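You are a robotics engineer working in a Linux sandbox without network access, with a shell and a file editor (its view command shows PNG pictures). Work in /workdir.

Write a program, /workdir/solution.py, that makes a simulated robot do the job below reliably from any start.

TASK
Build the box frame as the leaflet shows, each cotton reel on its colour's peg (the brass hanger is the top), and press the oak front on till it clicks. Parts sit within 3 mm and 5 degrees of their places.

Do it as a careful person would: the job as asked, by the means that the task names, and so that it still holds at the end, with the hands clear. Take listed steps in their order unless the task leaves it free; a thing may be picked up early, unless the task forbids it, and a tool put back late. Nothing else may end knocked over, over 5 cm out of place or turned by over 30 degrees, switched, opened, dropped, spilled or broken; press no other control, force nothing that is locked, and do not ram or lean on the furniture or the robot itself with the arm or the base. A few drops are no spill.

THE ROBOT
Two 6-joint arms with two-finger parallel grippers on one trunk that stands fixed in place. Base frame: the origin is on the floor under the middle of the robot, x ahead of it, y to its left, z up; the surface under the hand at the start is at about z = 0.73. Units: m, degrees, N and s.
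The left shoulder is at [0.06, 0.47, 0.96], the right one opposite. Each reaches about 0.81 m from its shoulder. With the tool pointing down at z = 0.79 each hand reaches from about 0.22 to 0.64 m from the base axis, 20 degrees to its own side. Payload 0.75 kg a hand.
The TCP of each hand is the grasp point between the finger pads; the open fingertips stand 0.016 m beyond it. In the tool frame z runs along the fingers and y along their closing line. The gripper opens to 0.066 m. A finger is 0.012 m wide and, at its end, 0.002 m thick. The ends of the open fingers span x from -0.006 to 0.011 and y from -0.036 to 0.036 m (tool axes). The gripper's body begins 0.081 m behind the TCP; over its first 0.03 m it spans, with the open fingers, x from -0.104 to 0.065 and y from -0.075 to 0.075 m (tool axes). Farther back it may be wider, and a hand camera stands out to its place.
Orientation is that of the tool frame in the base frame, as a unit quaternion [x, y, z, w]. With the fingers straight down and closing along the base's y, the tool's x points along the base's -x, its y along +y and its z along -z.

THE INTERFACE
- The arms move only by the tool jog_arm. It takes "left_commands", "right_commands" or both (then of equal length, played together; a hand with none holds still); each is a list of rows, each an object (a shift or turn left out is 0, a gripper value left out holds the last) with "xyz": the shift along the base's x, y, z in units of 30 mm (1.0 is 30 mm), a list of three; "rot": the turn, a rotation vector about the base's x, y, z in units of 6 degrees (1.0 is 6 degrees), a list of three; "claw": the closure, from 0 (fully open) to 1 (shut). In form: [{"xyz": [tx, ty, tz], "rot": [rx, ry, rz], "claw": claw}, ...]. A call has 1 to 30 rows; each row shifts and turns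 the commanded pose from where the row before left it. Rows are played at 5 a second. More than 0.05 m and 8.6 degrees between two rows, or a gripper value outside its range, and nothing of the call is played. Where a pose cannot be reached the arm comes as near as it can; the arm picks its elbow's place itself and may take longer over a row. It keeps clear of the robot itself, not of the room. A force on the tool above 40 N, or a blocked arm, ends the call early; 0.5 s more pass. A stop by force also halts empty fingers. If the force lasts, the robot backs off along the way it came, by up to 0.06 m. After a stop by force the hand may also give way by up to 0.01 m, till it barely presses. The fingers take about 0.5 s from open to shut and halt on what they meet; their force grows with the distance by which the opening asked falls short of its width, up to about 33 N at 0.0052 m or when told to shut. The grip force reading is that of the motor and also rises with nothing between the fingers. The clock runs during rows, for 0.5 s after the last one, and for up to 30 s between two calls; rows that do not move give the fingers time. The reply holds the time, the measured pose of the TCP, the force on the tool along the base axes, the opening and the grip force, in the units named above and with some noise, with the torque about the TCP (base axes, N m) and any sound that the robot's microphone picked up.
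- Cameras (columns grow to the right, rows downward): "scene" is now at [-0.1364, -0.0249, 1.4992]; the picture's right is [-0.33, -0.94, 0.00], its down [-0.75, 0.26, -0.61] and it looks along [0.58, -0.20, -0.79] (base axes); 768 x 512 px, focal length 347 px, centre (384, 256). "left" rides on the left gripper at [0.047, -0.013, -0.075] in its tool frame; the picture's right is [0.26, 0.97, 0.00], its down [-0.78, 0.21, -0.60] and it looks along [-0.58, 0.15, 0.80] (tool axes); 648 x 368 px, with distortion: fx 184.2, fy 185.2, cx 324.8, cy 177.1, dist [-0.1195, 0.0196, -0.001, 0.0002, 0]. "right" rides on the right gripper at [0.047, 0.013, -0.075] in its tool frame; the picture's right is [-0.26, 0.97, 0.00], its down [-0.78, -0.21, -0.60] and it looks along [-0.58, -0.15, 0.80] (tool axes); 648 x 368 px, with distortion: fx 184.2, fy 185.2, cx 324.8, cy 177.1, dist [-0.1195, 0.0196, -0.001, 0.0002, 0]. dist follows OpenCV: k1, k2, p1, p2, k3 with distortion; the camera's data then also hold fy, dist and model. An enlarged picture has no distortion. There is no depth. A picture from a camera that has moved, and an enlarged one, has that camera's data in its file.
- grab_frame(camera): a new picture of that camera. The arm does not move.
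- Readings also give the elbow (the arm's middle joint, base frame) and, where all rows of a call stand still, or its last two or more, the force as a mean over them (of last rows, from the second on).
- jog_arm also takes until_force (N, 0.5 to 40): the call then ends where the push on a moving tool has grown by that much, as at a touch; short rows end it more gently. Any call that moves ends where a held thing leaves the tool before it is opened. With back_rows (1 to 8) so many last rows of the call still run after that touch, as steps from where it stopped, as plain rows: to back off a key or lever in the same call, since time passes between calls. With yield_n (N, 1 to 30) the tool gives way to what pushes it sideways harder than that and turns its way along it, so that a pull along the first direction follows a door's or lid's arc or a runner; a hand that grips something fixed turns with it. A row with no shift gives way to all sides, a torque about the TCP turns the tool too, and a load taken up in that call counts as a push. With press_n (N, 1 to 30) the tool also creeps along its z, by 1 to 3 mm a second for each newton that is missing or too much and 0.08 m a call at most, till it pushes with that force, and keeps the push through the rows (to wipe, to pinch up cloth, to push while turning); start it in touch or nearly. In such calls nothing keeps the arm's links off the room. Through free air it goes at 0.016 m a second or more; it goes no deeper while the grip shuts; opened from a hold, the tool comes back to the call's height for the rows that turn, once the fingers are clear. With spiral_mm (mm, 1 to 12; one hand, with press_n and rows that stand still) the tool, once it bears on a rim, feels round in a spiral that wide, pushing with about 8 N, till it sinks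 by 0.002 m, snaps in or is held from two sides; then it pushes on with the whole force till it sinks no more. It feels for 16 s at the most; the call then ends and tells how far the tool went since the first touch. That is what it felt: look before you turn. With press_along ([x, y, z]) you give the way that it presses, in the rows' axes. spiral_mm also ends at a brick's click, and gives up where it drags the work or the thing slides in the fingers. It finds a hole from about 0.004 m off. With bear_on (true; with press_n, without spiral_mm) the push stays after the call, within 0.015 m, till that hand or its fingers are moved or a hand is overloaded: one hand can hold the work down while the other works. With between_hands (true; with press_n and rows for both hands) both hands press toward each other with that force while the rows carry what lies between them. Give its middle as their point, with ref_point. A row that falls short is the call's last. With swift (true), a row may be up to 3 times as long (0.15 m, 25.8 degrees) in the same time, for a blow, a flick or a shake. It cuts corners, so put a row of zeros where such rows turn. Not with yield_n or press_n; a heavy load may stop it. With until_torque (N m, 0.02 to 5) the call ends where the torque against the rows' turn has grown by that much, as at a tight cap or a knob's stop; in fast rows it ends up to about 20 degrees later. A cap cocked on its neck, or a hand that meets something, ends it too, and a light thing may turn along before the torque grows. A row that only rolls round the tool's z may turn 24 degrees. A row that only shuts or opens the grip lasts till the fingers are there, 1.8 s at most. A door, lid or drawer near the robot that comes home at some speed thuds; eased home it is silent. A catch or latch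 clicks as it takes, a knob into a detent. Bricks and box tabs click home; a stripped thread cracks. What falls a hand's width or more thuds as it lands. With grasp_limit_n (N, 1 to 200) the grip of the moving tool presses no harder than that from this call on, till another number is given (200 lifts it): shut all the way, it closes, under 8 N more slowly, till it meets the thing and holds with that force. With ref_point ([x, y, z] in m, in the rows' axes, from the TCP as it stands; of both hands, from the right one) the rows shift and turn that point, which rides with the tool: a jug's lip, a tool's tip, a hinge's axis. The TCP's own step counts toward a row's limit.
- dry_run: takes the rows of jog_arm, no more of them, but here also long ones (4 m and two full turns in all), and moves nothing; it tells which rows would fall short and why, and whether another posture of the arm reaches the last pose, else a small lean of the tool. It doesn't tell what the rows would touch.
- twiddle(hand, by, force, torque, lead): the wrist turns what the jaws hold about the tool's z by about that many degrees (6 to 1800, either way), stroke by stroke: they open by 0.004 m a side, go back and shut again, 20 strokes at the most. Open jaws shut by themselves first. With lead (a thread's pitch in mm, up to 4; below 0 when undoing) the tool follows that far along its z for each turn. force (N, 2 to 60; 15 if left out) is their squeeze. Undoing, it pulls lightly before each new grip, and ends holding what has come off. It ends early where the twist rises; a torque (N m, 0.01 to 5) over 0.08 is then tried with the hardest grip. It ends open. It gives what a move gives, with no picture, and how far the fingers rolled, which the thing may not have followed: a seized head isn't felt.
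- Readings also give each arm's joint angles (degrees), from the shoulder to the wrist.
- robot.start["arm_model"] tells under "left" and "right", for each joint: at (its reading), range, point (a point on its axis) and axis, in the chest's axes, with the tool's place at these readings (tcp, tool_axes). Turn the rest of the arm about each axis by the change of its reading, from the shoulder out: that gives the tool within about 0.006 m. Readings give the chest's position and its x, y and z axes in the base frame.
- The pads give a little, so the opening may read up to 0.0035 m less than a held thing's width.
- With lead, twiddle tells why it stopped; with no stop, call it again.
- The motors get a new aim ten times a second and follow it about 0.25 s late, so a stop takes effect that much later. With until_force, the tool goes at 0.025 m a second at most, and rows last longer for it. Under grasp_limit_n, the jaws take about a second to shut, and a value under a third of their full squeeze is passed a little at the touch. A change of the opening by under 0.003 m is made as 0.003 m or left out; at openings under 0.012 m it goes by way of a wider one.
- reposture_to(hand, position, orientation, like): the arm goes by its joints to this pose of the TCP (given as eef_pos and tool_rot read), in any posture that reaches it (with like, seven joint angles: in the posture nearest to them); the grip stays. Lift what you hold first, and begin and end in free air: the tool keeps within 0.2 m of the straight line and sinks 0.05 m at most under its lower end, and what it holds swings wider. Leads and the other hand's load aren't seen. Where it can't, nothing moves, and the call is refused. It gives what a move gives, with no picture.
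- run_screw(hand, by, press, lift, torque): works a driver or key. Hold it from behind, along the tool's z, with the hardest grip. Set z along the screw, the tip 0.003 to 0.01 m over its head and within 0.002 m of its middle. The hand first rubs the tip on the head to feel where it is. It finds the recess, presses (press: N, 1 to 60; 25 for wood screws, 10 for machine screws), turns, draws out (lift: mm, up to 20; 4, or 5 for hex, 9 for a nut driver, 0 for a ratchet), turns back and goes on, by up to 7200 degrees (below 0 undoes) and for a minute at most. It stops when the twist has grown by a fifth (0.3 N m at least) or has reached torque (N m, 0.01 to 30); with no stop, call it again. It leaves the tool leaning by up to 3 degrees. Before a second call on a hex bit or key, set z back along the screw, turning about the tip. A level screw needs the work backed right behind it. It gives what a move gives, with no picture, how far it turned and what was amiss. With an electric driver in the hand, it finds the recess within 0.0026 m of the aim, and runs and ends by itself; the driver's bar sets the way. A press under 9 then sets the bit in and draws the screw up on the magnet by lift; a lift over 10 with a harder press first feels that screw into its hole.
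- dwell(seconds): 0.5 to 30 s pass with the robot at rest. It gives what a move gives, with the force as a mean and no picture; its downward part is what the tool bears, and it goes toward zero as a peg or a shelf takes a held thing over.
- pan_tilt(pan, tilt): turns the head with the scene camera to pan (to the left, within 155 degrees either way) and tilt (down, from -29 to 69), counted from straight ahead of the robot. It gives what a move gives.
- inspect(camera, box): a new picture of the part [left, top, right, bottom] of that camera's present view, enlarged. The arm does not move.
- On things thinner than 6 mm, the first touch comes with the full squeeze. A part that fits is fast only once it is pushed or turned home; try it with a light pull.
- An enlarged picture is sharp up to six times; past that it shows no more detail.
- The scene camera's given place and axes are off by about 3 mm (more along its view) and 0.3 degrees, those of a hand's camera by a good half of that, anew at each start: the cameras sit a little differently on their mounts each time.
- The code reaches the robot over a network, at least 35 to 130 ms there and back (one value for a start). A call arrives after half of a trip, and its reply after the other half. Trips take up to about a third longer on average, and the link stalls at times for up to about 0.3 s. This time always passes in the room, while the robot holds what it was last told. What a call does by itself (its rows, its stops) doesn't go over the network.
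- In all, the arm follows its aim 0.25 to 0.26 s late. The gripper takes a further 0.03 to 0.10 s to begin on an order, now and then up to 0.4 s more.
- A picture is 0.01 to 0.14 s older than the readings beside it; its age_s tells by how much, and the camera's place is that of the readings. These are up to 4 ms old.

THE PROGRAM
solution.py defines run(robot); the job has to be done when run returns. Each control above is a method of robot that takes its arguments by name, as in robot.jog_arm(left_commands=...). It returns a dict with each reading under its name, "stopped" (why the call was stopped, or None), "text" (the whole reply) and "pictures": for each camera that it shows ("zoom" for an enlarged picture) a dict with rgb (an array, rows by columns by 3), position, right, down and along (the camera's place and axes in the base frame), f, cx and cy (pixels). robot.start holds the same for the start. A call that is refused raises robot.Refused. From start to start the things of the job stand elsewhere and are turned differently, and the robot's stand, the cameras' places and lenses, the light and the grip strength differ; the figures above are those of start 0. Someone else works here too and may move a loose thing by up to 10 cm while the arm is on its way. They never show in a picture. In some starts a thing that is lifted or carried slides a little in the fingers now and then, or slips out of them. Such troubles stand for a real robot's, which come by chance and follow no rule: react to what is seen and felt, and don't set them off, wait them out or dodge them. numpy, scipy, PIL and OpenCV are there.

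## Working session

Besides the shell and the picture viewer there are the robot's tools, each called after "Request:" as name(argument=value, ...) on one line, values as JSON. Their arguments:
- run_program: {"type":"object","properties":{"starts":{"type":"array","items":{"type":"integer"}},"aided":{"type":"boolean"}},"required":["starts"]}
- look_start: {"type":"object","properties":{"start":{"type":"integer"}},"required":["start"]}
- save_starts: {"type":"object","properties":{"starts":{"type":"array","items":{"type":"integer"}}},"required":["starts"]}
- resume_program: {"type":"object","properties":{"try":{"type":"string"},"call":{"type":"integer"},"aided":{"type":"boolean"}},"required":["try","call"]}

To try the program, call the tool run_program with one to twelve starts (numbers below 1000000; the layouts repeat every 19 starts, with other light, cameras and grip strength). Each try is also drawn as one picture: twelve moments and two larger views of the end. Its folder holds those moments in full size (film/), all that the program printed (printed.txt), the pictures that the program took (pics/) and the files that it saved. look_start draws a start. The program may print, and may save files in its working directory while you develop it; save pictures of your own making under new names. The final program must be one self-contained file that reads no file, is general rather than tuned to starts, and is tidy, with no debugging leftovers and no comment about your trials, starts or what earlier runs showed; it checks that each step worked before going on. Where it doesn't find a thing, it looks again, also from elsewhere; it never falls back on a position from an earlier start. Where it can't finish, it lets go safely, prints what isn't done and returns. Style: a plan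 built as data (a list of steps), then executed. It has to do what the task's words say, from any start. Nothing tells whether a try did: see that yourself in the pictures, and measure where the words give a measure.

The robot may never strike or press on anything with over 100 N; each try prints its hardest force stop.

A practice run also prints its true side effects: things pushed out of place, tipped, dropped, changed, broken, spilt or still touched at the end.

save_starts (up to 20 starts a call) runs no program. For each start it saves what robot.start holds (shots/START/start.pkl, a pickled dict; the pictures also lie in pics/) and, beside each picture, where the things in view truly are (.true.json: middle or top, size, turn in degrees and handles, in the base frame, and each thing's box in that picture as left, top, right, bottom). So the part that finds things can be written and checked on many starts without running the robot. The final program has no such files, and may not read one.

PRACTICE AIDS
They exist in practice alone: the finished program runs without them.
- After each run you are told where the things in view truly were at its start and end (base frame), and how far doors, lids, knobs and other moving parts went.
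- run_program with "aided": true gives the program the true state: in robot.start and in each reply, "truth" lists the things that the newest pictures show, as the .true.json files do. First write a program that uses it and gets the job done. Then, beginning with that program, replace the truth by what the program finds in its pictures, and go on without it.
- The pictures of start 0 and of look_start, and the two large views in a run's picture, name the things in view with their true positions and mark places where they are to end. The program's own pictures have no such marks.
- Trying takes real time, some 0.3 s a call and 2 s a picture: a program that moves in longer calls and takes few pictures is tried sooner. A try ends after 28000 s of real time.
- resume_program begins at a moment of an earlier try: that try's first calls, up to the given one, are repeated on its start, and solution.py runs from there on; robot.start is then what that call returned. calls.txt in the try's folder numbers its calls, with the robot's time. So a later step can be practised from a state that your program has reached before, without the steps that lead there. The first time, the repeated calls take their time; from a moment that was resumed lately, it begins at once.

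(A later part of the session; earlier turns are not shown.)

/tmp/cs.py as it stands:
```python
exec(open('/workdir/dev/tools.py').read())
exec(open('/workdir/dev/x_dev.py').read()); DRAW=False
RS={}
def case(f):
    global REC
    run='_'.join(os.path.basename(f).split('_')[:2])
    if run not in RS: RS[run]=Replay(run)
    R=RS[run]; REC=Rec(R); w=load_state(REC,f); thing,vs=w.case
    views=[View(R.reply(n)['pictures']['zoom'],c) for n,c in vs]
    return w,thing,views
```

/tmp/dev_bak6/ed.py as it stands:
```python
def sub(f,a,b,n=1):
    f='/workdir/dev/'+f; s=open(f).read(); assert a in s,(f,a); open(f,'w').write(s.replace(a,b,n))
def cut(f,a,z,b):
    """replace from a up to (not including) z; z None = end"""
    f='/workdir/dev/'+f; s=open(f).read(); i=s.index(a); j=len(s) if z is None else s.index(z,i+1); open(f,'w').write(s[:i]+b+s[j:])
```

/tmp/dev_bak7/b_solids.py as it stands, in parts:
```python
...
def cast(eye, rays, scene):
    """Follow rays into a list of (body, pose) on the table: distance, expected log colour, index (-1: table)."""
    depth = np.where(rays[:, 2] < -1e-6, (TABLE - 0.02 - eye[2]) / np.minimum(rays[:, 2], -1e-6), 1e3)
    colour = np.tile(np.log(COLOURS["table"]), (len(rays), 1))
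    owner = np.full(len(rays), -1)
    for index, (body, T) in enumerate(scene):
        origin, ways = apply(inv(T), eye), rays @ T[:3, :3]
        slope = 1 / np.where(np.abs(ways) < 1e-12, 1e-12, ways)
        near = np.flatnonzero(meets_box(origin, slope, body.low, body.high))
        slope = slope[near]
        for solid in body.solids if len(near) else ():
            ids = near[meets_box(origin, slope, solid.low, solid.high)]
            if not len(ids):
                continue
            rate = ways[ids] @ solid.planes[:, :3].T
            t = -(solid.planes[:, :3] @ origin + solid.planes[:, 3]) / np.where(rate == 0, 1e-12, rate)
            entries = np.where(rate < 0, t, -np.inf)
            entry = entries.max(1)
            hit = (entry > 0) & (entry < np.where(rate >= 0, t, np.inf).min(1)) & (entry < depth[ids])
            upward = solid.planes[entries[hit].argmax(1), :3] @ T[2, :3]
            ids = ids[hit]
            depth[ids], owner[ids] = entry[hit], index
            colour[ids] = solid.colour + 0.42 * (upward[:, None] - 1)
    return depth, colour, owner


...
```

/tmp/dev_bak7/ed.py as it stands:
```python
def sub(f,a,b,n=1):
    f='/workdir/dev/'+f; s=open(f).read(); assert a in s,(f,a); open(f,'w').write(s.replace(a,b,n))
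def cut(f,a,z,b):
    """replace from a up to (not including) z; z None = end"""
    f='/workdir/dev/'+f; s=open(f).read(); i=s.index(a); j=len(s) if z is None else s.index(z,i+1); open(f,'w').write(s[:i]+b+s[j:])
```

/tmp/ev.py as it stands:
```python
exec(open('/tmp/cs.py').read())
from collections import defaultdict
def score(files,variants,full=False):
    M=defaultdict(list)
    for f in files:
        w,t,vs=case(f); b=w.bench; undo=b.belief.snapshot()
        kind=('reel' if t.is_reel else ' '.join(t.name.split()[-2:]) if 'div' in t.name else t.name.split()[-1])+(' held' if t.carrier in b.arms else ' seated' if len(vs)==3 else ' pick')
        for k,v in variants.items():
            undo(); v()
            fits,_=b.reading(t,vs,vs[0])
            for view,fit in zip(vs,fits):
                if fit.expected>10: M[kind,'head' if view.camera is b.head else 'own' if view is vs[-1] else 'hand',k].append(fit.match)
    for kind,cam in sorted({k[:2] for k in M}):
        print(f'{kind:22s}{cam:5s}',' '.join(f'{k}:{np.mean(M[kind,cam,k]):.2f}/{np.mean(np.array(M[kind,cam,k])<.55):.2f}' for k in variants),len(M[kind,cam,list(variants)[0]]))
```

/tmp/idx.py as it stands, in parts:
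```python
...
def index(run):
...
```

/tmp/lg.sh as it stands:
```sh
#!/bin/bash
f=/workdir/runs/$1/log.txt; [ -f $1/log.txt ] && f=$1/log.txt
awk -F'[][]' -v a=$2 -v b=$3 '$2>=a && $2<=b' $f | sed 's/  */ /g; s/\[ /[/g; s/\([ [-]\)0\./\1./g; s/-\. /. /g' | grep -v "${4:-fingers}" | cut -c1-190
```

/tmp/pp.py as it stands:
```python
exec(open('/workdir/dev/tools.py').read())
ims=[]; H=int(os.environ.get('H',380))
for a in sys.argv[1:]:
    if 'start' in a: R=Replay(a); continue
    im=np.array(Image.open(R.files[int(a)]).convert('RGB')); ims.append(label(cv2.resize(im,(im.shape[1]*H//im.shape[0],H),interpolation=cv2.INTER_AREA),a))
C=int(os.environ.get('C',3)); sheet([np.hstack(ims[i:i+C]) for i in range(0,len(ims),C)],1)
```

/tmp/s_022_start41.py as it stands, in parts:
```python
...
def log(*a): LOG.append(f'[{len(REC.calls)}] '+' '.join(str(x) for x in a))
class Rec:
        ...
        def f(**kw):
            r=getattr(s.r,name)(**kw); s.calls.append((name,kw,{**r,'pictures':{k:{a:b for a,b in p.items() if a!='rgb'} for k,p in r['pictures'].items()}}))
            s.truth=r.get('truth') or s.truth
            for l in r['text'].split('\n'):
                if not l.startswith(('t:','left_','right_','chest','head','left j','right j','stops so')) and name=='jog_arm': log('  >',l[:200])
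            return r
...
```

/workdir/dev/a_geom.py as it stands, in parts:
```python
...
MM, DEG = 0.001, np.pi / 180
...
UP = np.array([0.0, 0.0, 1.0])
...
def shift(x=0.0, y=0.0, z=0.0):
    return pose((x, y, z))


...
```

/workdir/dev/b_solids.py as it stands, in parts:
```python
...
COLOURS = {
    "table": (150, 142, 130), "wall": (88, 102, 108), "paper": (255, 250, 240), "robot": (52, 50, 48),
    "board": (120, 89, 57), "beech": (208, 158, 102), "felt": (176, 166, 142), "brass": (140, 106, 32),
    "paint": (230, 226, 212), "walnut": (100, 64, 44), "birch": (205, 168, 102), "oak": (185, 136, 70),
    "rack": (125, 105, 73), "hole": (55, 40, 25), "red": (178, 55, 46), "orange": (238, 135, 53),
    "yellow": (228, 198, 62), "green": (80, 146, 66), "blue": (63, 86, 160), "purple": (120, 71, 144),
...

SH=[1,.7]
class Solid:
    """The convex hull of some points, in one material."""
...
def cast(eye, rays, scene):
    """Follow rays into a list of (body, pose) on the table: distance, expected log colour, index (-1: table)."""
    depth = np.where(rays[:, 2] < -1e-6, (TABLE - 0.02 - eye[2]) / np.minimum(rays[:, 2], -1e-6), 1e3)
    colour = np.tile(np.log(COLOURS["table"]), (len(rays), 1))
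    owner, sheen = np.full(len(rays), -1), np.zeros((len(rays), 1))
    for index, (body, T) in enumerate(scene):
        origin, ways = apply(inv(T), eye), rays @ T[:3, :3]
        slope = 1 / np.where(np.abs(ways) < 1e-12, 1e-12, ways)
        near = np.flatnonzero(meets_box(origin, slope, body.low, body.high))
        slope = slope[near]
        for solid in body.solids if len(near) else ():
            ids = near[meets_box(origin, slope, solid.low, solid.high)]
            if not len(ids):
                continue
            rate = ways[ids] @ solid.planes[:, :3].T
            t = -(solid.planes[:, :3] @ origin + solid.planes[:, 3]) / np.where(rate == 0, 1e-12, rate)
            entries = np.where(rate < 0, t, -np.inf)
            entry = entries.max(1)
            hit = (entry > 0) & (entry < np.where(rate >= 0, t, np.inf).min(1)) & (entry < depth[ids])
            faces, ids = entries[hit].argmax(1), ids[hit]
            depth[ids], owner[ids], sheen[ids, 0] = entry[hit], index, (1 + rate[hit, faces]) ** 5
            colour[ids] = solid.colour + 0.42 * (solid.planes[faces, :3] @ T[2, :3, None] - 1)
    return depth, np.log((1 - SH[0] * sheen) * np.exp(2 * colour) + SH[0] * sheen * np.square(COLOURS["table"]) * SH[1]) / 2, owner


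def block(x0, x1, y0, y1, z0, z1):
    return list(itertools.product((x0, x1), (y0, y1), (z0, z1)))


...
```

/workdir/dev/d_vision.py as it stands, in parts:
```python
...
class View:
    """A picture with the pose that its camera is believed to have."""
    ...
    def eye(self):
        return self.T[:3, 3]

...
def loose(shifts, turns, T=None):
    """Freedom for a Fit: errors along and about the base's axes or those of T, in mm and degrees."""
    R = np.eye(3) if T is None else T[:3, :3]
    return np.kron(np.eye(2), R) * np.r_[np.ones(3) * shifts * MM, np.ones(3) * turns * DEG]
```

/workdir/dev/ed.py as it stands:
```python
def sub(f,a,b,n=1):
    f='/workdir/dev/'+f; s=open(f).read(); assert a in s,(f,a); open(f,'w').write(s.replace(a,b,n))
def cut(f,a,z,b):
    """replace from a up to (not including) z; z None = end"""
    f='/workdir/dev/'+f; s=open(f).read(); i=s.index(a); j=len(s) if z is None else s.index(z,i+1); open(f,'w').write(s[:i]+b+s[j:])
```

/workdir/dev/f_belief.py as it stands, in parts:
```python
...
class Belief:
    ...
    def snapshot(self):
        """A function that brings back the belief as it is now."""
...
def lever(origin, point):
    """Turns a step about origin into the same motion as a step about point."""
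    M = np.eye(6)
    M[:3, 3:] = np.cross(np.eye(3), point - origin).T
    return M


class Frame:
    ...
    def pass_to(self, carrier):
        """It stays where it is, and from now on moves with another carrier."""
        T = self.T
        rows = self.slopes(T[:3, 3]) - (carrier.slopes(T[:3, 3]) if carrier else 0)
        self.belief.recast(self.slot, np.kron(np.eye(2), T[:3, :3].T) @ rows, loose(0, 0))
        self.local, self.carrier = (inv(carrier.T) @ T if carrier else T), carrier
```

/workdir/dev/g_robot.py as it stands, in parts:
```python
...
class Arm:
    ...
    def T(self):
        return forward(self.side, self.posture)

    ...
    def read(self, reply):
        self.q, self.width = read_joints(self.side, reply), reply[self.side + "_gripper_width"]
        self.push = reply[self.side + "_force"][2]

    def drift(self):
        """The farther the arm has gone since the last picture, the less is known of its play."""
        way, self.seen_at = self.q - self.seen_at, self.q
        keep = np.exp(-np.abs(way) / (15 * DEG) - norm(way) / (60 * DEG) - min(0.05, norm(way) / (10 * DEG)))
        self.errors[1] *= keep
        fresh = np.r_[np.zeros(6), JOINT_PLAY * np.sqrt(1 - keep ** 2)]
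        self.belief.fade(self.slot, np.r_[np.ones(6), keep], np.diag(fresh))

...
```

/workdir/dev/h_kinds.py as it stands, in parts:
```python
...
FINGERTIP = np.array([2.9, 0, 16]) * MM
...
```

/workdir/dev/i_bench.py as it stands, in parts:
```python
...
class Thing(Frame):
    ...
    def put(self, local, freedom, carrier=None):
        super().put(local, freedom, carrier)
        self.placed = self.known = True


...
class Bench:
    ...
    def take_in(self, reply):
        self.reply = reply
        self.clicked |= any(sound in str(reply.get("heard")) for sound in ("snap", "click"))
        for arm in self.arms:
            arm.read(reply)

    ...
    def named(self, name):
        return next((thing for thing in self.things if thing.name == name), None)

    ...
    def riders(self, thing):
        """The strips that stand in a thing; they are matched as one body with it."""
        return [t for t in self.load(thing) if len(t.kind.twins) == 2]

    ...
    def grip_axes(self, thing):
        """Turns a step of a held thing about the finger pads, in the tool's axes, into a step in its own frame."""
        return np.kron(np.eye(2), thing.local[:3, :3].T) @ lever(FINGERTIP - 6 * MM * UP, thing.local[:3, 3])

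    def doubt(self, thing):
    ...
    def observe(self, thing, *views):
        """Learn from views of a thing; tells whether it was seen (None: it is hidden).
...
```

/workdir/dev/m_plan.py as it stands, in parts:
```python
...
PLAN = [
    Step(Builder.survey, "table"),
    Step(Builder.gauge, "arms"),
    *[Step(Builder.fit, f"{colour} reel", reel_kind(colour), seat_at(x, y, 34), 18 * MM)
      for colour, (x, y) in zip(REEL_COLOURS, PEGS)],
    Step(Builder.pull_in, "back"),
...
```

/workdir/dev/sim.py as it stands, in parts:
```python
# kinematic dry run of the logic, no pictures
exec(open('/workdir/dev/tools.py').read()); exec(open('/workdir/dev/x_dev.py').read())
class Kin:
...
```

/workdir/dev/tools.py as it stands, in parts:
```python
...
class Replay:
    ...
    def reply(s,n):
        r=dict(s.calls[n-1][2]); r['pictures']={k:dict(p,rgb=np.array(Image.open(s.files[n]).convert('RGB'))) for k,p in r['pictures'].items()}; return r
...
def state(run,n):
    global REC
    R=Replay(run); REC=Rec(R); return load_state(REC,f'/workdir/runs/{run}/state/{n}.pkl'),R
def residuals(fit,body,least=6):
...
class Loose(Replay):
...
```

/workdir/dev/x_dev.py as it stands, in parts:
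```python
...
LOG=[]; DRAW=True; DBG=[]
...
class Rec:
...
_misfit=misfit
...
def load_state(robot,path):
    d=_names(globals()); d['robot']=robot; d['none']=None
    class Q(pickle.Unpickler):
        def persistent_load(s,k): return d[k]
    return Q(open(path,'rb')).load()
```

```bash
cat /tmp/bash_jobs.1000/5055c842416a/stdout /tmp/bash_jobs.1000/5055c842416a/stderr; cd /workdir; /tmp/lg.sh 035_start121 585 620; /tmp/lg.sh 035_start123 511 540
```

```text
035_start121 18 Trouble the left short divider sits badly 617 653
464
lining held           hand  0,1:0.71/0.19 1,0.7:0.71/0.17 0.8,0.8:0.71/0.14 0.6,1:0.72/0.14 36
lining held           head  0,1:0.80/0.03 1,0.7:0.80/0.03 0.8,0.8:0.80/0.03 0.6,1:0.80/0.03 36
lining held           own   0,1:0.86/0.00 1,0.7:0.86/0.00 0.8,0.8:0.86/0.00 0.6,1:0.87/0.00 40
lining pick           own   0,1:0.96/0.00 1,0.7:0.96/0.00 0.8,0.8:0.96/0.00 0.6,1:0.96/0.00 36
lining seated         hand  0,1:0.92/0.00 1,0.7:0.92/0.00 0.8,0.8:0.92/0.00 0.6,1:0.92/0.00 17
lining seated         head  0,1:0.91/0.00 1,0.7:0.90/0.06 0.8,0.8:0.90/0.00 0.6,1:0.90/0.00 17
lining seated         own   0,1:0.92/0.00 1,0.7:0.91/0.00 0.8,0.8:0.91/0.00 0.6,1:0.92/0.00 18
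reel held             hand  0,1:0.87/0.00 1,0.7:0.86/0.00 0.8,0.8:0.86/0.00 0.6,1:0.86/0.00 39
reel held             head  0,1:0.84/0.00 1,0.7:0.79/0.00 0.8,0.8:0.79/0.00 0.6,1:0.79/0.00 25
reel held             own   0,1:0.85/0.00 1,0.7:0.83/0.00 0.8,0.8:0.84/0.00 0.6,1:0.85/0.00 39
reel pick             head  0,1:0.89/0.00 1,0.7:0.87/0.00 0.8,0.8:0.87/0.00 0.6,1:0.88/0.00 17
reel pick             own   0,1:0.84/0.00 1,0.7:0.82/0.00 0.8,0.8:0.83/0.00 0.6,1:0.83/0.00 36
reel seated           hand  0,1:0.92/0.00 1,0.7:0.91/0.00 0.8,0.8:0.91/0.00 0.6,1:0.91/0.00 18
reel seated           head  0,1:0.95/0.00 1,0.7:0.93/0.00 0.8,0.8:0.94/0.00 0.6,1:0.94/0.00 18
reel seated           own   0,1:0.85/0.00 1,0.7:0.83/0.00 0.8,0.8:0.83/0.00 0.6,1:0.84/0.00 18
short divider held    hand  0,1:0.72/0.11 1,0.7:0.67/0.11 0.8,0.8:0.68/0.06 0.6,1:0.69/0.09 47
short divider held    head  0,1:0.86/0.00 1,0.7:0.83/0.00 0.8,0.8:0.84/0.00 0.6,1:0.84/0.00 35
short divider held    own   0,1:0.86/0.02 1,0.7:0.66/0.15 0.8,0.8:0.70/0.10 0.6,1:0.72/0.08 59
short divider pick    own   0,1:0.85/0.00 1,0.7:0.46/0.92 0.8,0.8:0.50/0.75 0.6,1:0.53/0.61 36
short divider seated  hand  0,1:0.71/0.06 1,0.7:0.68/0.17 0.8,0.8:0.68/0.17 0.6,1:0.68/0.06 18
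short divider seated  head  0,1:0.79/0.00 1,0.7:0.76/0.00 0.8,0.8:0.77/0.00 0.6,1:0.78/0.00 13
short divider seated  own   0,1:0.76/0.00 1,0.7:0.55/0.56 0.8,0.8:0.57/0.39 0.6,1:0.62/0.22 18
back seated           hand  0,1:0.77/0.00 1,0.7:0.78/0.00 0.8,0.8:0.78/0.00 0.6,1:0.77/0.00 42
back seated           head  0,1:0.86/0.00 1,0.7:0.87/0.00 0.8,0.8:0.87/0.00 0.6,1:0.87/0.00 42
back seated           own   0,1:0.75/0.17 1,0.7:0.75/0.12 0.8,0.8:0.75/0.12 0.6,1:0.75/0.12 42
rack pick             own   0,1:0.72/0.02 1,0.7:0.68/0.14 0.8,0.8:0.69/0.12 0.6,1:0.70/0.12 42
[587] obs back True s.70n283 l.69n235 r.53n199|s.71n284 l.68n224 r.54n199|l.67n227 s.70n284 r.54n199|r.53n201 s.72n281 l.69n236 [. -.2 .1 . . . ]
[587] obs left short divider True s.00n0- l.70n87 r.90n52|s.00n0- l.69n88 r.98n53|l.69n88 s.00n0- r.98n53|r.97n54 s.00n0- l.74n93 [.7 . .9 . -.1 . ]
[588] settled [.3 -.1 -2.3 . -.2 .2]
[591] obs back True s.72n261 l.67n237 r.39n140-|s.72n262 l.66n233 r.38n139-|l.66n230 s.71n260 r.37n138-|r.37n125- s.72n262 l.66n233 [. . . . . -.]
[591] obs left short divider True s.00n0- l.86n119 r.98n53 [.1 . . . . . ]
[591] settled [. .3 -.7 .1 -.2 .2]
[595] LOWER 13.6 [-.1 2.8 13.6 .5 -.4 -.1] [-3.5, -4.0, 19.3]
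[597] settled [-.4 -1.7 1.4 .1 .2 .2]
[600] obs back True s.71n251 l.67n232 r.41n137-|s.72n252 l.67n239 r.40n133-|l.67n232 s.70n252 r.43n145-|r.47n160 s.72n257 l.68n242 [. .2 . . . -.1]
[600] obs left short divider True s.00n0- l.75n98 r.00n53 [.1 . .2 . -.5 -.1]
[606] settled [-.3 .9 -.7 . .1 .1]
[612] LOWER 1.3 [.5 -.6 1.3 .2 -.2 .1] [-2.3, -4.4, 21.8]
[613] grip right 13.8 .0139
[617] obs back True s.70n276 l.65n251 r.52n205|s.71n277 l.65n250 r.52n204|l.66n253 s.69n272 r.52n204|r.51n201 s.71n274 l.66n253 [.1 -.1 . . . . ]
[617] obs left short divider True s.75n12 l.17n19- r.84n78|s.00n0- l.71n92 r.66n56|l.71n92 s.81n18 r.75n69|r.92n83 s.73n11- l.51n68- [-.6 -.3 5.4 -.2 -4.2 -.5]
[617] MISFIT confirm left short divider 12.0 [-.7 -.5 5.4 -.2 -4.2 -.5]
[617] TROUBLE step 18 Trouble the left short divider sits badly fit confirm
[618] grip right 23.9 .0238
[515] obs back True s.90n187 r.83n243 l.83n198 [. . . . . -.]
[515] obs upper long divider True s.00n0- r.81n121 l.52n15-|s.00n0- r.81n122 l.54n16|r.81n122 s.00n0- l.54n16|l.70n19 s.00n0- r.80n123 [.1 1.4 .1 2.3 .4 .7]
[516] settled [-1.1 1.1 -2.2 .4 -.1 .2]
[519] obs back True s.92n193 r.83n254 l.81n171 [. . . . . -.]
[519] obs upper long divider True s.00n0- r.80n128 l.47n15-|s.00n0- r.80n128 l.43n14-|r.80n128 s.00n0- l.43n14-|l.58n17 s.00n0- r.79n128 [. . . . . -.]
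[525] settled [-.6 .8 -1.9 .3 .1 -.1]
[532] LOWER 1.1 [.6 -.4 1.1 -.2 -.2 -.1] [-5.5, 9.4, 12.4]
[533] grip left 12.5 .0128
[537] obs back True s.94n213 r.83n286 l.81n200 [. . .1 . . . ]
[537] obs upper long divider True s.00n0- r.37n52- l.64n59|s.00n0- r.86n111 l.94n189 [-.2 -.5 5.9 2.9 -3.9 -.5]
[537] MISFIT confirm upper long divider 13.3 [-.2 -.5 5.9 2.9 -3.9 -.5]
[537] TROUBLE step 16 Trouble the upper long divider sits badly fit confirm
[538] grip left 22.8 .0229
[540] PLAN upper long divider right c0.0 tip[45. . -2.] lean10 cam-0 | None | right c0.0 tip[45. . -2.] lean10 cam-0
```

```bash
cd /workdir && python - <<'E'
exec(open('/workdir/dev/ed.py').read())
cut('b_solids.py','            faces, ids = entries','\n\ndef block','''            faces, ids = entries[hit].argmax(1), ids[hit]
            depth[ids], owner[ids] = entry[hit], index
            colour[ids] = solid.colour + 0.42 * (solid.planes[faces, :3] @ T[2, :3, None] - 1)
            if solid.material in GLOSSY:
                sheen = SH[0] * (1 + rate[hit, faces, None]) ** SH[2]
                colour[ids] = np.log((1 - sheen) * np.exp(2 * colour[ids]) + sheen * SH[1] * np.square(COLOURS["table"])) / 2
    return depth, colour, owner
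''')
sub('b_solids.py',"    owner, sheen = np.full(len(rays), -1), np.zeros((len(rays), 1))\n","    owner = np.full(len(rays), -1)\n")
sub('b_solids.py',"SH=[1,.7]\n","SH=[1,.7,5]; GLOSSY=['walnut']\n")
E
(OMP_NUM_THREADS=1 python - > /tmp/e1.txt <<'E'
exec(open('/tmp/ev.py').read())
def S(*a): return lambda:SH.__setitem__(slice(None),a)
V={f'{a}':S(*a) for a in [(0,1,5),(1,.7,5),(.8,.8,5),(1,1,8),(1,.8,8),(.5,1,3)]}
fs=sorted(glob.glob('/tmp/cases/*'))
score([f for f in fs if f.split('_')[2] in('16','17')],V)
E
) & OMP_NUM_THREADS=1 python - <<'E'
exec(open('/tmp/ev.py').read())
def S(*a): return lambda:SH.__setitem__(slice(None),a)
V={f'{a}':S(*a) for a in [(0,1,5),(.8,.8,5),(1,1,8)]}
fs=sorted(glob.glob('/tmp/cases/*'))
score([f for f in fs if f.split('_')[2] in('18','19')][::2],V)
_case=case
def case(f):
    w,t,vs=_case(f); return w,(w.bench.back if len(vs)==3 else w.bench.rack),vs
score(fs[::5],V)
E
wait; cat /tmp/e1.txt
```

```text
short divider held    hand  (0, 1, 5):0.70/0.12 (0.8, 0.8, 5):0.70/0.08 (1, 1, 8):0.70/0.08 24
short divider held    head  (0, 1, 5):0.86/0.00 (0.8, 0.8, 5):0.85/0.00 (1, 1, 8):0.86/0.00 19
short divider held    own   (0, 1, 5):0.85/0.03 (0.8, 0.8, 5):0.85/0.03 (1, 1, 8):0.85/0.07 30
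short divider pick    own   (0, 1, 5):0.83/0.00 (0.8, 0.8, 5):0.83/0.00 (1, 1, 8):0.83/0.00 18
short divider seated  hand  (0, 1, 5):0.66/0.11 (0.8, 0.8, 5):0.64/0.22 (1, 1, 8):0.67/0.11 9
short divider seated  head  (0, 1, 5):0.76/0.00 (0.8, 0.8, 5):0.79/0.00 (1, 1, 8):0.79/0.00 6
short divider seated  own   (0, 1, 5):0.76/0.00 (0.8, 0.8, 5):0.76/0.00 (1, 1, 8):0.76/0.00 9
back seated           hand  (0, 1, 5):0.77/0.00 (0.8, 0.8, 5):0.78/0.00 (1, 1, 8):0.78/0.00 42
back seated           head  (0, 1, 5):0.86/0.00 (0.8, 0.8, 5):0.87/0.00 (1, 1, 8):0.86/0.00 42
back seated           own   (0, 1, 5):0.75/0.17 (0.8, 0.8, 5):0.75/0.12 (1, 1, 8):0.76/0.05 42
rack pick             own   (0, 1, 5):0.72/0.02 (0.8, 0.8, 5):0.73/0.02 (1, 1, 8):0.74/0.02 42
long divider held     hand  (0, 1, 5):0.78/0.03 (1, 0.7, 5):0.81/0.00 (0.8, 0.8, 5):0.81/0.00 (1, 1, 8):0.82/0.00 (1, 0.8, 8):0.82/0.00 (0.5, 1, 3):0.81/0.00 58
long divider held     head  (0, 1, 5):0.88/0.02 (1, 0.7, 5):0.88/0.00 (0.8, 0.8, 5):0.88/0.00 (1, 1, 8):0.89/0.00 (1, 0.8, 8):0.89/0.00 (0.5, 1, 3):0.82/0.00 49
long divider held     own   (0, 1, 5):0.57/0.46 (1, 0.7, 5):0.82/0.00 (0.8, 0.8, 5):0.82/0.00 (1, 1, 8):0.84/0.01 (1, 0.8, 8):0.83/0.01 (0.5, 1, 3):0.80/0.01 68
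long divider pick     own   (0, 1, 5):0.56/0.44 (1, 0.7, 5):0.74/0.02 (0.8, 0.8, 5):0.75/0.02 (1, 1, 8):0.78/0.00 (1, 0.8, 8):0.78/0.00 (0.5, 1, 3):0.71/0.06 52
long divider seated   hand  (0, 1, 5):0.60/0.35 (1, 0.7, 5):0.70/0.15 (0.8, 0.8, 5):0.71/0.15 (1, 1, 8):0.71/0.12 (1, 0.8, 8):0.71/0.12 (0.5, 1, 3):0.70/0.12 26
long divider seated   head  (0, 1, 5):0.79/0.08 (1, 0.7, 5):0.77/0.00 (0.8, 0.8, 5):0.78/0.00 (1, 1, 8):0.78/0.00 (1, 0.8, 8):0.79/0.00 (0.5, 1, 3):0.70/0.00 24
long divider seated   own   (0, 1, 5):0.54/0.62 (1, 0.7, 5):0.69/0.15 (0.8, 0.8, 5):0.70/0.12 (1, 1, 8):0.71/0.08 (1, 0.8, 8):0.73/0.04 (0.5, 1, 3):0.67/0.19 26
```

```bash
cd /workdir && python - <<'E'
exec(open('/workdir/dev/ed.py').read())
cut('b_solids.py','            if solid.material in GLOSSY','    return depth, colour, owner','''            if solid.material == "walnut":        # glossy: at a grazing angle it mirrors its surroundings
                sheen = (1 + rate[hit, faces, None]) ** 8
                colour[ids] = np.log((1 - sheen) * np.exp(2 * colour[ids]) + sheen * np.square(COLOURS["table"])) / 2
''')
sub('b_solids.py',"SH=[1,.7,5]; GLOSSY=['walnut']\n","")
E
cat > /tmp/ev2.py <<'E'
exec(open('/workdir/dev/tools.py').read())
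exec(open('/workdir/dev/x_dev.py').read()); DRAW=False
out=sys.argv[1]; steps=[int(x) for x in sys.argv[2].split(',')]
for run in sys.argv[3:]:
    marks={int(l.split()[2]):int(l[1:l.index(']')]) for l in open(f'/workdir/runs/{run}/log.txt') if ' STEP ' in l}
    LOG.clear()
    for s in steps:
        R=Loose(run,marks[s+1]); R.k=marks[s]; REC=Rec(R); log=lambda *a:LOG.append(f'[{R.k}] '+' '.join(str(x) for x in a))
        w=load_state(REC,f'/workdir/runs/{run}/state/{marks[s]}.pkl'); w.troubles=(KeyError,)
        if hasattr(Builder,'patch'): w.patch()
        log('STEP',s,'fit',PLAN[s].name)
        try: PLAN[s].action(w,w.bench.named(PLAN[s].name),PLAN[s])
        except BaseException as e: print(run,s,type(e).__name__,e,R.k,marks[s+1])
    os.makedirs(f'{out}/{run}',exist_ok=True); open(f'{out}/{run}/log.txt','w').write('\n'.join(LOG)+'\n')
E
export OMP_NUM_THREADS=1; python /tmp/ev2.py /tmp/v1 16,17 035_start11{2,3,4,5,6,7} & python /tmp/ev2.py /tmp/v1 16,17 035_start1{18,19,20,21,22,23} 040_start126; wait; python /tmp/jumps.py /tmp/v1/0 v; grep -h MISFIT /tmp/v1/*/log.txt | grep confirm | awk '{printf "%s ",$7}'; echo; grep -h "MISFIT confirm.*long div" runs/035*/log.txt runs/040*/log.txt | awk '{printf "%s ",$7}'
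```

```text
035_start123 16 Trouble the upper long divider sits badly 537 573
035_start113 16@441:y-0.5r-1.7z0.3 17@472:y-0.4r-3.7z0.7
035_start117 16:L37
back                 79 head:0.896/0.00 hand:0.775/0.00 own:0.752/0.02 p95 [0.2 0.2 0.1 0.  0.  0. ]
long divider         78 head:0.751/0.04 hand:0.743/0.06 p95 [0.71 0.6  0.5  0.61 0.11 0.2 ]
long divider held    68 head:0.882/0.02 hand:0.818/0.00 own:0.844/0.00 p95 [0.6 0.5 0.9 1.3 0.5 0.3]
rack                 78 head:0.828/0.00 hand:0.738/0.00 p95 [0.2 0.2 0.  0.  0.  0. ]
0.5 0.6 1.2 0.6 1.0 0.7 0.5 0.9 0.8 0.7 1.0 0.9 0.8 0.6 0.8 1.4 0.5 0.8 0.9 0.8 0.5 0.9 13.1 0.3 0.8 0.5 
0.5 0.6 2.2 1.9 1.1 0.7 0.4 3.2 1.7 2.0 0.7 1.1 0.8 0.6 0.8 1.4 0.4 0.8 0.7 1.0 2.0 2.6 13.3 0.8 1.4 0.7 1.6 
```

```bash
cd /workdir && /tmp/lg.sh /tmp/v1/035_start113 425 492 "fingers\|obs back\|obs rack\|settled" | cut -c1-250; grep "obs.*long div" /tmp/v1/035_start113/log.txt | sed 's/.*\[/[/' | tr '\n' ' '; H=420 python /tmp/pp.py 035_start113 470 471 472
```

```text
[426] STEP 16 fit upper long divider
[426] PLAN upper long divider left c0.2 tip[15. . 4.] lean30 cam180 | None | left c2.5 tip[15. . 4.] lean30 cam180
[429] obs upper long divider True l.73n107|l.72n106 [.2 . . . . .1]
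[431] obs upper long divider True l.75n91|l.75n91 [-.1 . . . . . ]
[435] grip left .0 .0037
[441] obs upper long divider True s.00n0- r.92n107 l.88n44 [.4 -.5 .4 -1.7 -.3 .3]
[445] obs upper long divider True s.00n18 r.92n111 l.90n49 [. . . -.1 . . ]
[452] LOWER -.2 [.9 -1. -.2 1.3 -.3 -.2] [2.4, -6.2, 6.2]
[453] grip left 17.7 .0179
[457] obs upper long divider True s.00n0- r.76n82 l.68n102|s.00n0- r.74n81 l.68n102|r.74n81 s.00n0- l.68n102|l.68n103 s.00n0- r.76n81 [-.8 .6 -.4 -.2 -.1 -.2]
[457] MISFIT confirm upper long divider 1.2 [-.7 .6 . -.2 -.1 -.2]
[457] STEP 17 fit lower long divider
[457] PLAN lower long divider left c0.0 tip[15. . -2.] lean10 cam180 | None | left c0.2 tip[15. . -2.] lean10 cam180
[461] obs lower long divider True l.78n107|l.78n107 [.1 . . . . . ]
[463] obs lower long divider True l.72n104|l.72n104 [. . . . . .]
[466] grip left .0 .0037
[472] obs lower long divider True s.92n10- r.96n115 l.61n32- [.4 -.4 .3 -3.7 -.4 .7]
[476] obs lower long divider True s.39n4- r.97n132 l.57n29-|s.70n7- r.97n131 l.58n29-|r.97n131 s.45n4- l.58n29-|l.76n40 s.00n0- r.95n126 [.1 . . -.2 -.1 . ]
[487] LOWER .3 [.9 -.6 .3 3.9 .1 .3] [.4, -1.0, 6.7]
[488] grip left 12.5 .0128
[492] obs lower long divider True s.64n24 r.75n83 l.46n72-|s.65n24 r.82n69 l.49n67-|r.66n58 s.43n12- l.50n68|l.62n77 s.61n22 r.58n51 [-.3 . -.1 -.5 -.1 -.1]
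[492] MISFIT confirm lower long divider .6 [-.4 . . -.5 -.1 -.1]
[ 0.2 -0.   0.   0.  -0.   0.1] [-0.1  0.   0.  -0.   0.   0. ] [ 0.4 -0.5  0.4 -1.7 -0.3  0.3] [ 0.  -0.  -0.  -0.1  0.  -0. ] [-0.8  0.6 -0.4 -0.2 -0.1 -0.2] [ 0.1 -0.  -0.   0.   0.   0. ] [ 0.  0. -0. -0.  0.  0.] [ 0.4 -0.4  0.3 -3.7 -0.4  0.7] [ 0.1 -0.  -0.  -0.2 -0.1  0. ] [-0.3 -0.  -0.1 -0.5 -0.1 -0.1] 
```

View /tmp/a.png

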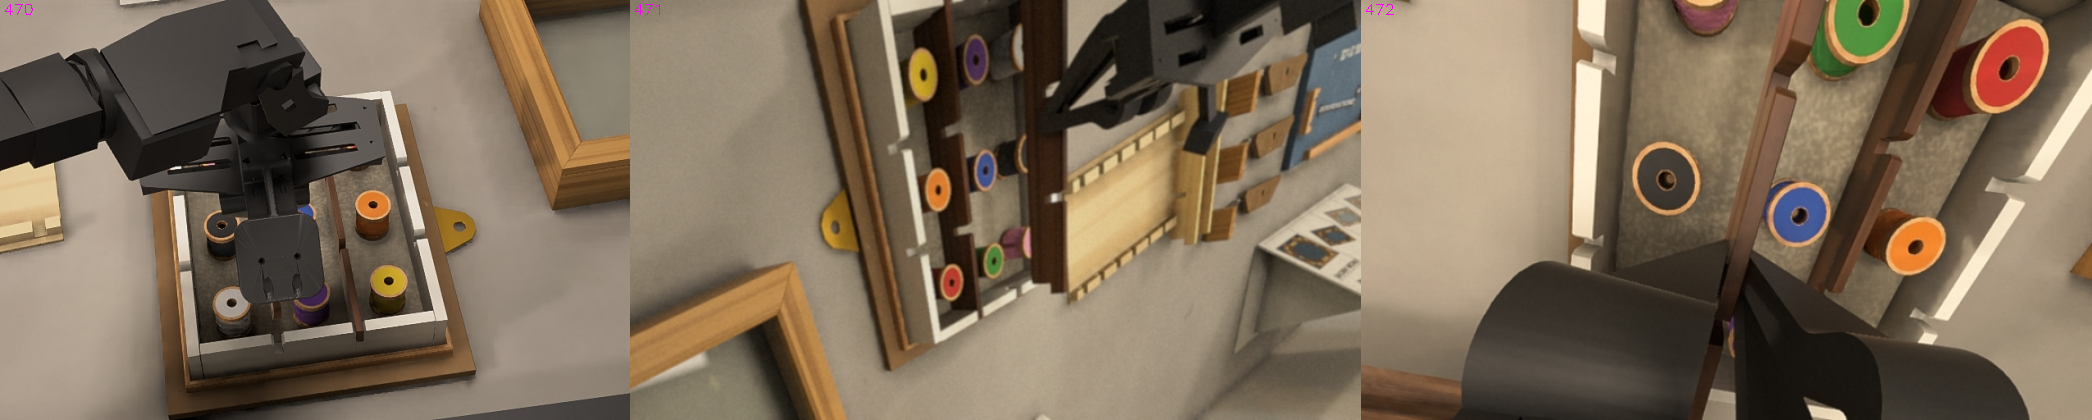

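```bash
cd /workdir && python - <<'E'
exec(open('/workdir/dev/ed.py').read())
sub('i_bench.py','''        return np.kron(np.eye(2), thing.local[:3, :3].T) @ lever(FINGERTIP - 6 * MM * UP, thing.local[:3, 3])
''','''        axes = np.kron(np.eye(2), thing.local[:3, :3].T) @ lever(FINGERTIP - 6 * MM * UP, thing.local[:3, 3])
        roll = 0.3 if thing.carrier.width < 10 * MM else 1        # a strip that is held by its faces hardly rolls
        return axes * [1, 1, 1, roll, 1, 1]
''')
E
export OMP_NUM_THREADS=1; python /tmp/ev2.py /tmp/v2 16,17,18 035_start11{2,3,4,5,6,7} & python /tmp/ev2.py /tmp/v2 16,17,18 035_start1{18,19,20,21,22,23} 040_start126; wait; python /tmp/jumps.py /tmp/v2/0 v; grep -h MISFIT /tmp/v2/*/log.txt | grep confirm | awk '{printf "%s ",$7}'; echo; grep -h "LOWER" /tmp/v2/*/log.txt | sed 's/  */ /g' | cut -d']' -f2 | cut -c8- | tr '\n' ';'
```

```text
035_start121 18 Trouble the left short divider sits badly 617 653
035_start123 16 Trouble the upper long divider sits badly 537 573
035_start117 16:L37
035_start119 18:L37
035_start121 18:L38
035_start123 18:L34
back                 121 head:0.876/0.00 hand:0.764/0.00 own:0.712/0.07 p95 [0.1 0.2 0.1 0.  0.  0.1]
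long divider         78 head:0.753/0.04 hand:0.744/0.06 p95 [0.71 0.6  0.5  0.71 0.1  0.21]
long divider held    68 head:0.887/0.00 hand:0.820/0.00 own:0.858/0.00 p95 [0.6  0.4  0.96 0.8  0.5  0.2 ]
rack                 117 head:0.822/0.03 hand:0.720/0.00 p95 [0.2 0.2 0.  0.  0.  0. ]
short divider        39 head:0.821/0.00 hand:0.793/0.02 p95 [0.41 0.51 0.2  0.53 0.13 0.21]
short divider held   38 head:0.835/0.00 hand:0.711/0.08 own:0.896/0.00 p95 [0.71 0.3  1.2  0.5  0.73 0.2 ]
0.5 0.6 1.1 1.2 1.0 1.1 1.0 0.7 0.6 0.5 0.9 0.3 0.8 0.8 0.4 1.0 0.9 0.6 0.8 0.7 0.9 0.8 1.4 0.7 0.5 0.8 0.6 0.9 0.8 12.0 0.5 1.0 1.0 13.1 0.3 0.3 0.8 0.5 0.4 
-0.4 [-0.3 0.1 -0.4 0.2 0.4 -0.1;-0.4 [-0.2 0.3 -0.4 -0.2 0.1 0. ;-0.8 [ 0.2 0.7 -0.8 0.1 -0.3 0.2;0.1 [ 0.8 -0.7 0.1 -0. -0.3 -0.3;0.4 [ 1.1 -0. 0.4 0.7 -0.3 -0.2;-0.5 [ 0.3 -0.3 -0.5 -0.2 0.3 -0. ;-0.3 [ 0.8 0.4 -0.3 -0.3 0.6 0.2;-0.8 [ 1. -0.1 -0.8 -0. 0.1 -0. ;0.4 [ 0. -0.4 0.4 -0.5 -0.1 0. ;-0.3 [ 0.1 0.3 -0.3 -0.3 0. 0. ;-0.1 [ 0.7 0.6 -0.1 -0.2 0. 0.2;-0.7 [ 0.9 -0.3 -0.7 -0.1 -0.5 -0.2;-0.3 [ 0.5 0.3 -0.3 -0.3 0.2 -0.2;-1.3 [ 0.1 1. -1.3 0.1 -0.4 -0. ;-0.9 [-0.5 0.6 -0.9 0.1 0.5 0.1;37.3 [ 0.9 0.7 37.3 -0. 0.8 0. ;-0.5 [-0. 0.8 -0.5 -0.2 0.7 -0.2;-0.2 [ 0.3 0.8 -0.2 0.2 -0. 0.3;0.8 [ 0.7 0.1 0.8 -0.3 -1.3 0. ;-0.5 [ 0.2 -0.4 -0.5 -0.2 0.2 0.3;-1.0 [-0.3 0.2 -1. 0.1 0.5 0.1;-0.4 [ 0.4 0.5 -0.4 -0.8 -0.3 0.1;-0.7 [ 0.8 -0.3 -0.7 -0.3 0.7 -0.3;-1.0 [ 0.7 0.8 -1. 0.2 0.4 0.2;37.1 [ 0.5 0.7 37.1 -0.5 -0.2 0.1;-0.2 [ 0.2 -0.4 -0.2 -0.2 -0.1 0.1;-0.7 [ 0.7 0.8 -0.7 -0.2 0.7 0.2;-0.8 [ 1.2 0. -0.8 -0.3 0.3 -0. ;-0.1 [ 0.3 -0.8 -0.1 -0.4 -0.1 -0. ;-0.8 [ 1.2 1.4 -0.8 -0.5 0.5 0.1;-0.2 [ 0. 1.4 -0.2 -0.1 0.4 0.2;38.2 [-0.2 -2.2 38.2 0.1 0.1 0.3;0.8 [ 0.2 -1.7 0.8 0.2 -0.2 0.1;-1.0 [-0.2 0.3 -1. -0.6 -0.1 0.1;-0.5 [ 0.2 -1.1 -0.5 0.5 -0.3 0.3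;0.3 [-0.4 0.6 0.3 -0.3 0.1 0.2;1.2 [ 0.4 -0.1 1.2 -1.9 -0.5 -0.4;0.0 [ 0.2 0. 0. -0.5 -0.1 -0.1;34.0 [-0.1 -0.7 34. 0.4 0.7 -0.1;-0.3 [ 0.1 -0.6 -0.3 0. 0.1 -0.1;-0.6 [-0.5 0.3 -0.6 -0.2 -0.1 0.1;0.3 [ 0.8 0.3 0.3 -2.7 -0.5 -0.1;0.1 [ 0.8 0.7 0.1 -0.2 1. -0.1;
```

```bash
cd /workdir && cat > /tmp/au.py <<'E'
exec(open('/tmp/cs.py').read())
for run in sys.argv[1:]:
    marks={int(l.split()[2]):int(l[1:l.index(']')]) for l in open(f'/workdir/runs/{run}/log.txt') if ' STEP ' in l}
    R=Replay(run); REC=Rec(R); line=[]
    for s in (17,18,19,20,21):
        n=marks[s]; w=load_state(REC,f'/workdir/runs/{run}/state/{n}.pkl'); b=w.bench; cams={'scene':b.head,'left':b.left.camera,'right':b.right.camera}
        ns=[n-2,n-1,n]
        if s==21:
            ns=[k+1 for k in range(n,n+8) if R.calls[k][0]=='inspect'][:3]
            js=[k for k in range(n,ns[0]) if R.calls[k][0]=='jog_arm']
            if js: b.take_in(R.calls[js[-1]][2])
            for a in b.arms: a.drift()
        vs=[View(R.reply(k)['pictures']['zoom'],cams[R.calls[k-1][1]['camera']]) for k in ns]
        b.observe(b.back,*vs); res=[]
        for p in b.riders(b.back):
            u=b.belief.snapshot(); seat=p.local; p.put(seat,loose(.6,.5),b.back); p.pass_to(None); r=b.observe(p,*vs)
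            sunk=min(0,(p.T-b.back.T@seat)[2,3]); m=_misfit(p,shift(z=sunk)@b.back.T@seat)*1e3; u()
            res.append(f'{m:.0f}' if r else str(r)[0])
            if not r or m>2.5: line.append('\n     '+p.name+' '+LOG[-1][4:].split(str(r))[1][:150]+'\n')
        line.append(f'{s}:'+''.join(res))
    print(run,' '.join(line),flush=True)
E
export OMP_NUM_THREADS=1; timeout 570 python /tmp/au.py 035_start11{2,3,4,5,6,7} & timeout 570 python /tmp/au.py 035_start1{18,19,20,21,22,23} 040_start126; wait
```

```text
035_start118 17:00001 18:100001 19:0001011 20:00001111 21:10000010
035_start112 17:00000 18:010001 19:0010001 20:12001011 21:00110011
035_start119 17:00101 
     left lining  s.56n80 r.99n59 l.09n1-|s.99n86 r.99n59 l.00n0- [ 0.7  4.  -0.   1.6 -0.  -0.2]
 18:005101 19:1001011 20:00111110 21:10111010
035_start113 17:10001 18:110011 19:0001111 20:00011101 21:01000000
035_start120 17:00111 18:000101 19:0001111 20:10001111 21:11100010
035_start114 17:00011 18:000001 19:0100211 20:11000010 21:20001101
035_start115 17:01000 18:011101 19:0001100 20:00101101 
     right short divider  s.89n49 l.59n37 r.73n58|s.99n57 l.60n36- r.95n58|l.55n39 s.96n41 r.82n55|r.78n76 s.96n39 l.62n38- [-0.8  1.  -0.4  1.5  0.8  0.3]
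 21:01000003
035_start121 17:10111 
     left lining  s.04n3- r.82n37 l.00n14|s.70n38 r.84n39 l.00n14|r.77n39 s.72n38 l.00n14|l.00n14 s.67n35 r.84n39 [ 0.2 -2.5  0.4  2.6  0.1  0.1]
 18:004001 19:1010110 20:10000000 21:00001101
035_start116 17:00011 18:001011 19:0011111 20:10011001 21:00000000
035_start122 17:01010 18:000011 19:0200111 20:00101011 21:20011211
035_start117 17:01011 
     left lining  s.05n4- r.91n48 l.56n10-|s.64n56 r.00n49 l.00n18|r.00n48 s.94n77 l.00n17 [-0.4  2.2 -0.2 -4.2  0.2  0. ]
 18:004011 19:1000110 20:00000010 21:00000011
035_start123 
     right lining  s.15n15- l.28n19- r.88n85|s.83n95 l.92n68 r.91n84 [-0.4 -1.4 -0.3  5.1  0.   0. ]
 17:00031 
     right lining  s.86n88 r.73n72 l.00n0-|s.83n88 r.93n63 l.00n0- [-0.8 -1.6  0.2  3.7  0.  -0. ]
 18:000310 
     lower long divider  s.74n117 r.58n56 l.83n109|s.75n119 r.76n58 l.69n64|r.75n57 s.53n106 l.62n60|l.80n89 s.87n245 r.80n59 [ 0.2 -1.5 -1.9 -1.1  0.1  0.4]
 19:0001130 20:00001110 
     top lining  s.88n67 l.95n51 r.95n113 [ 0.1 -2.4  0.4  0.8  0.   0.1]
 21:30010101
040_start126 17:00011 18:100010 19:0001110 
     left short divider  s.68n50 r.71n67 l.71n48|s.78n59 r.72n77 l.84n60|r.75n76 s.74n56 l.86n58|l.89n60 s.74n59 r.71n73 [-0.6 -0.6  1.7  1.9  1.2  0.6]
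 20:00011141 21:20001011
```

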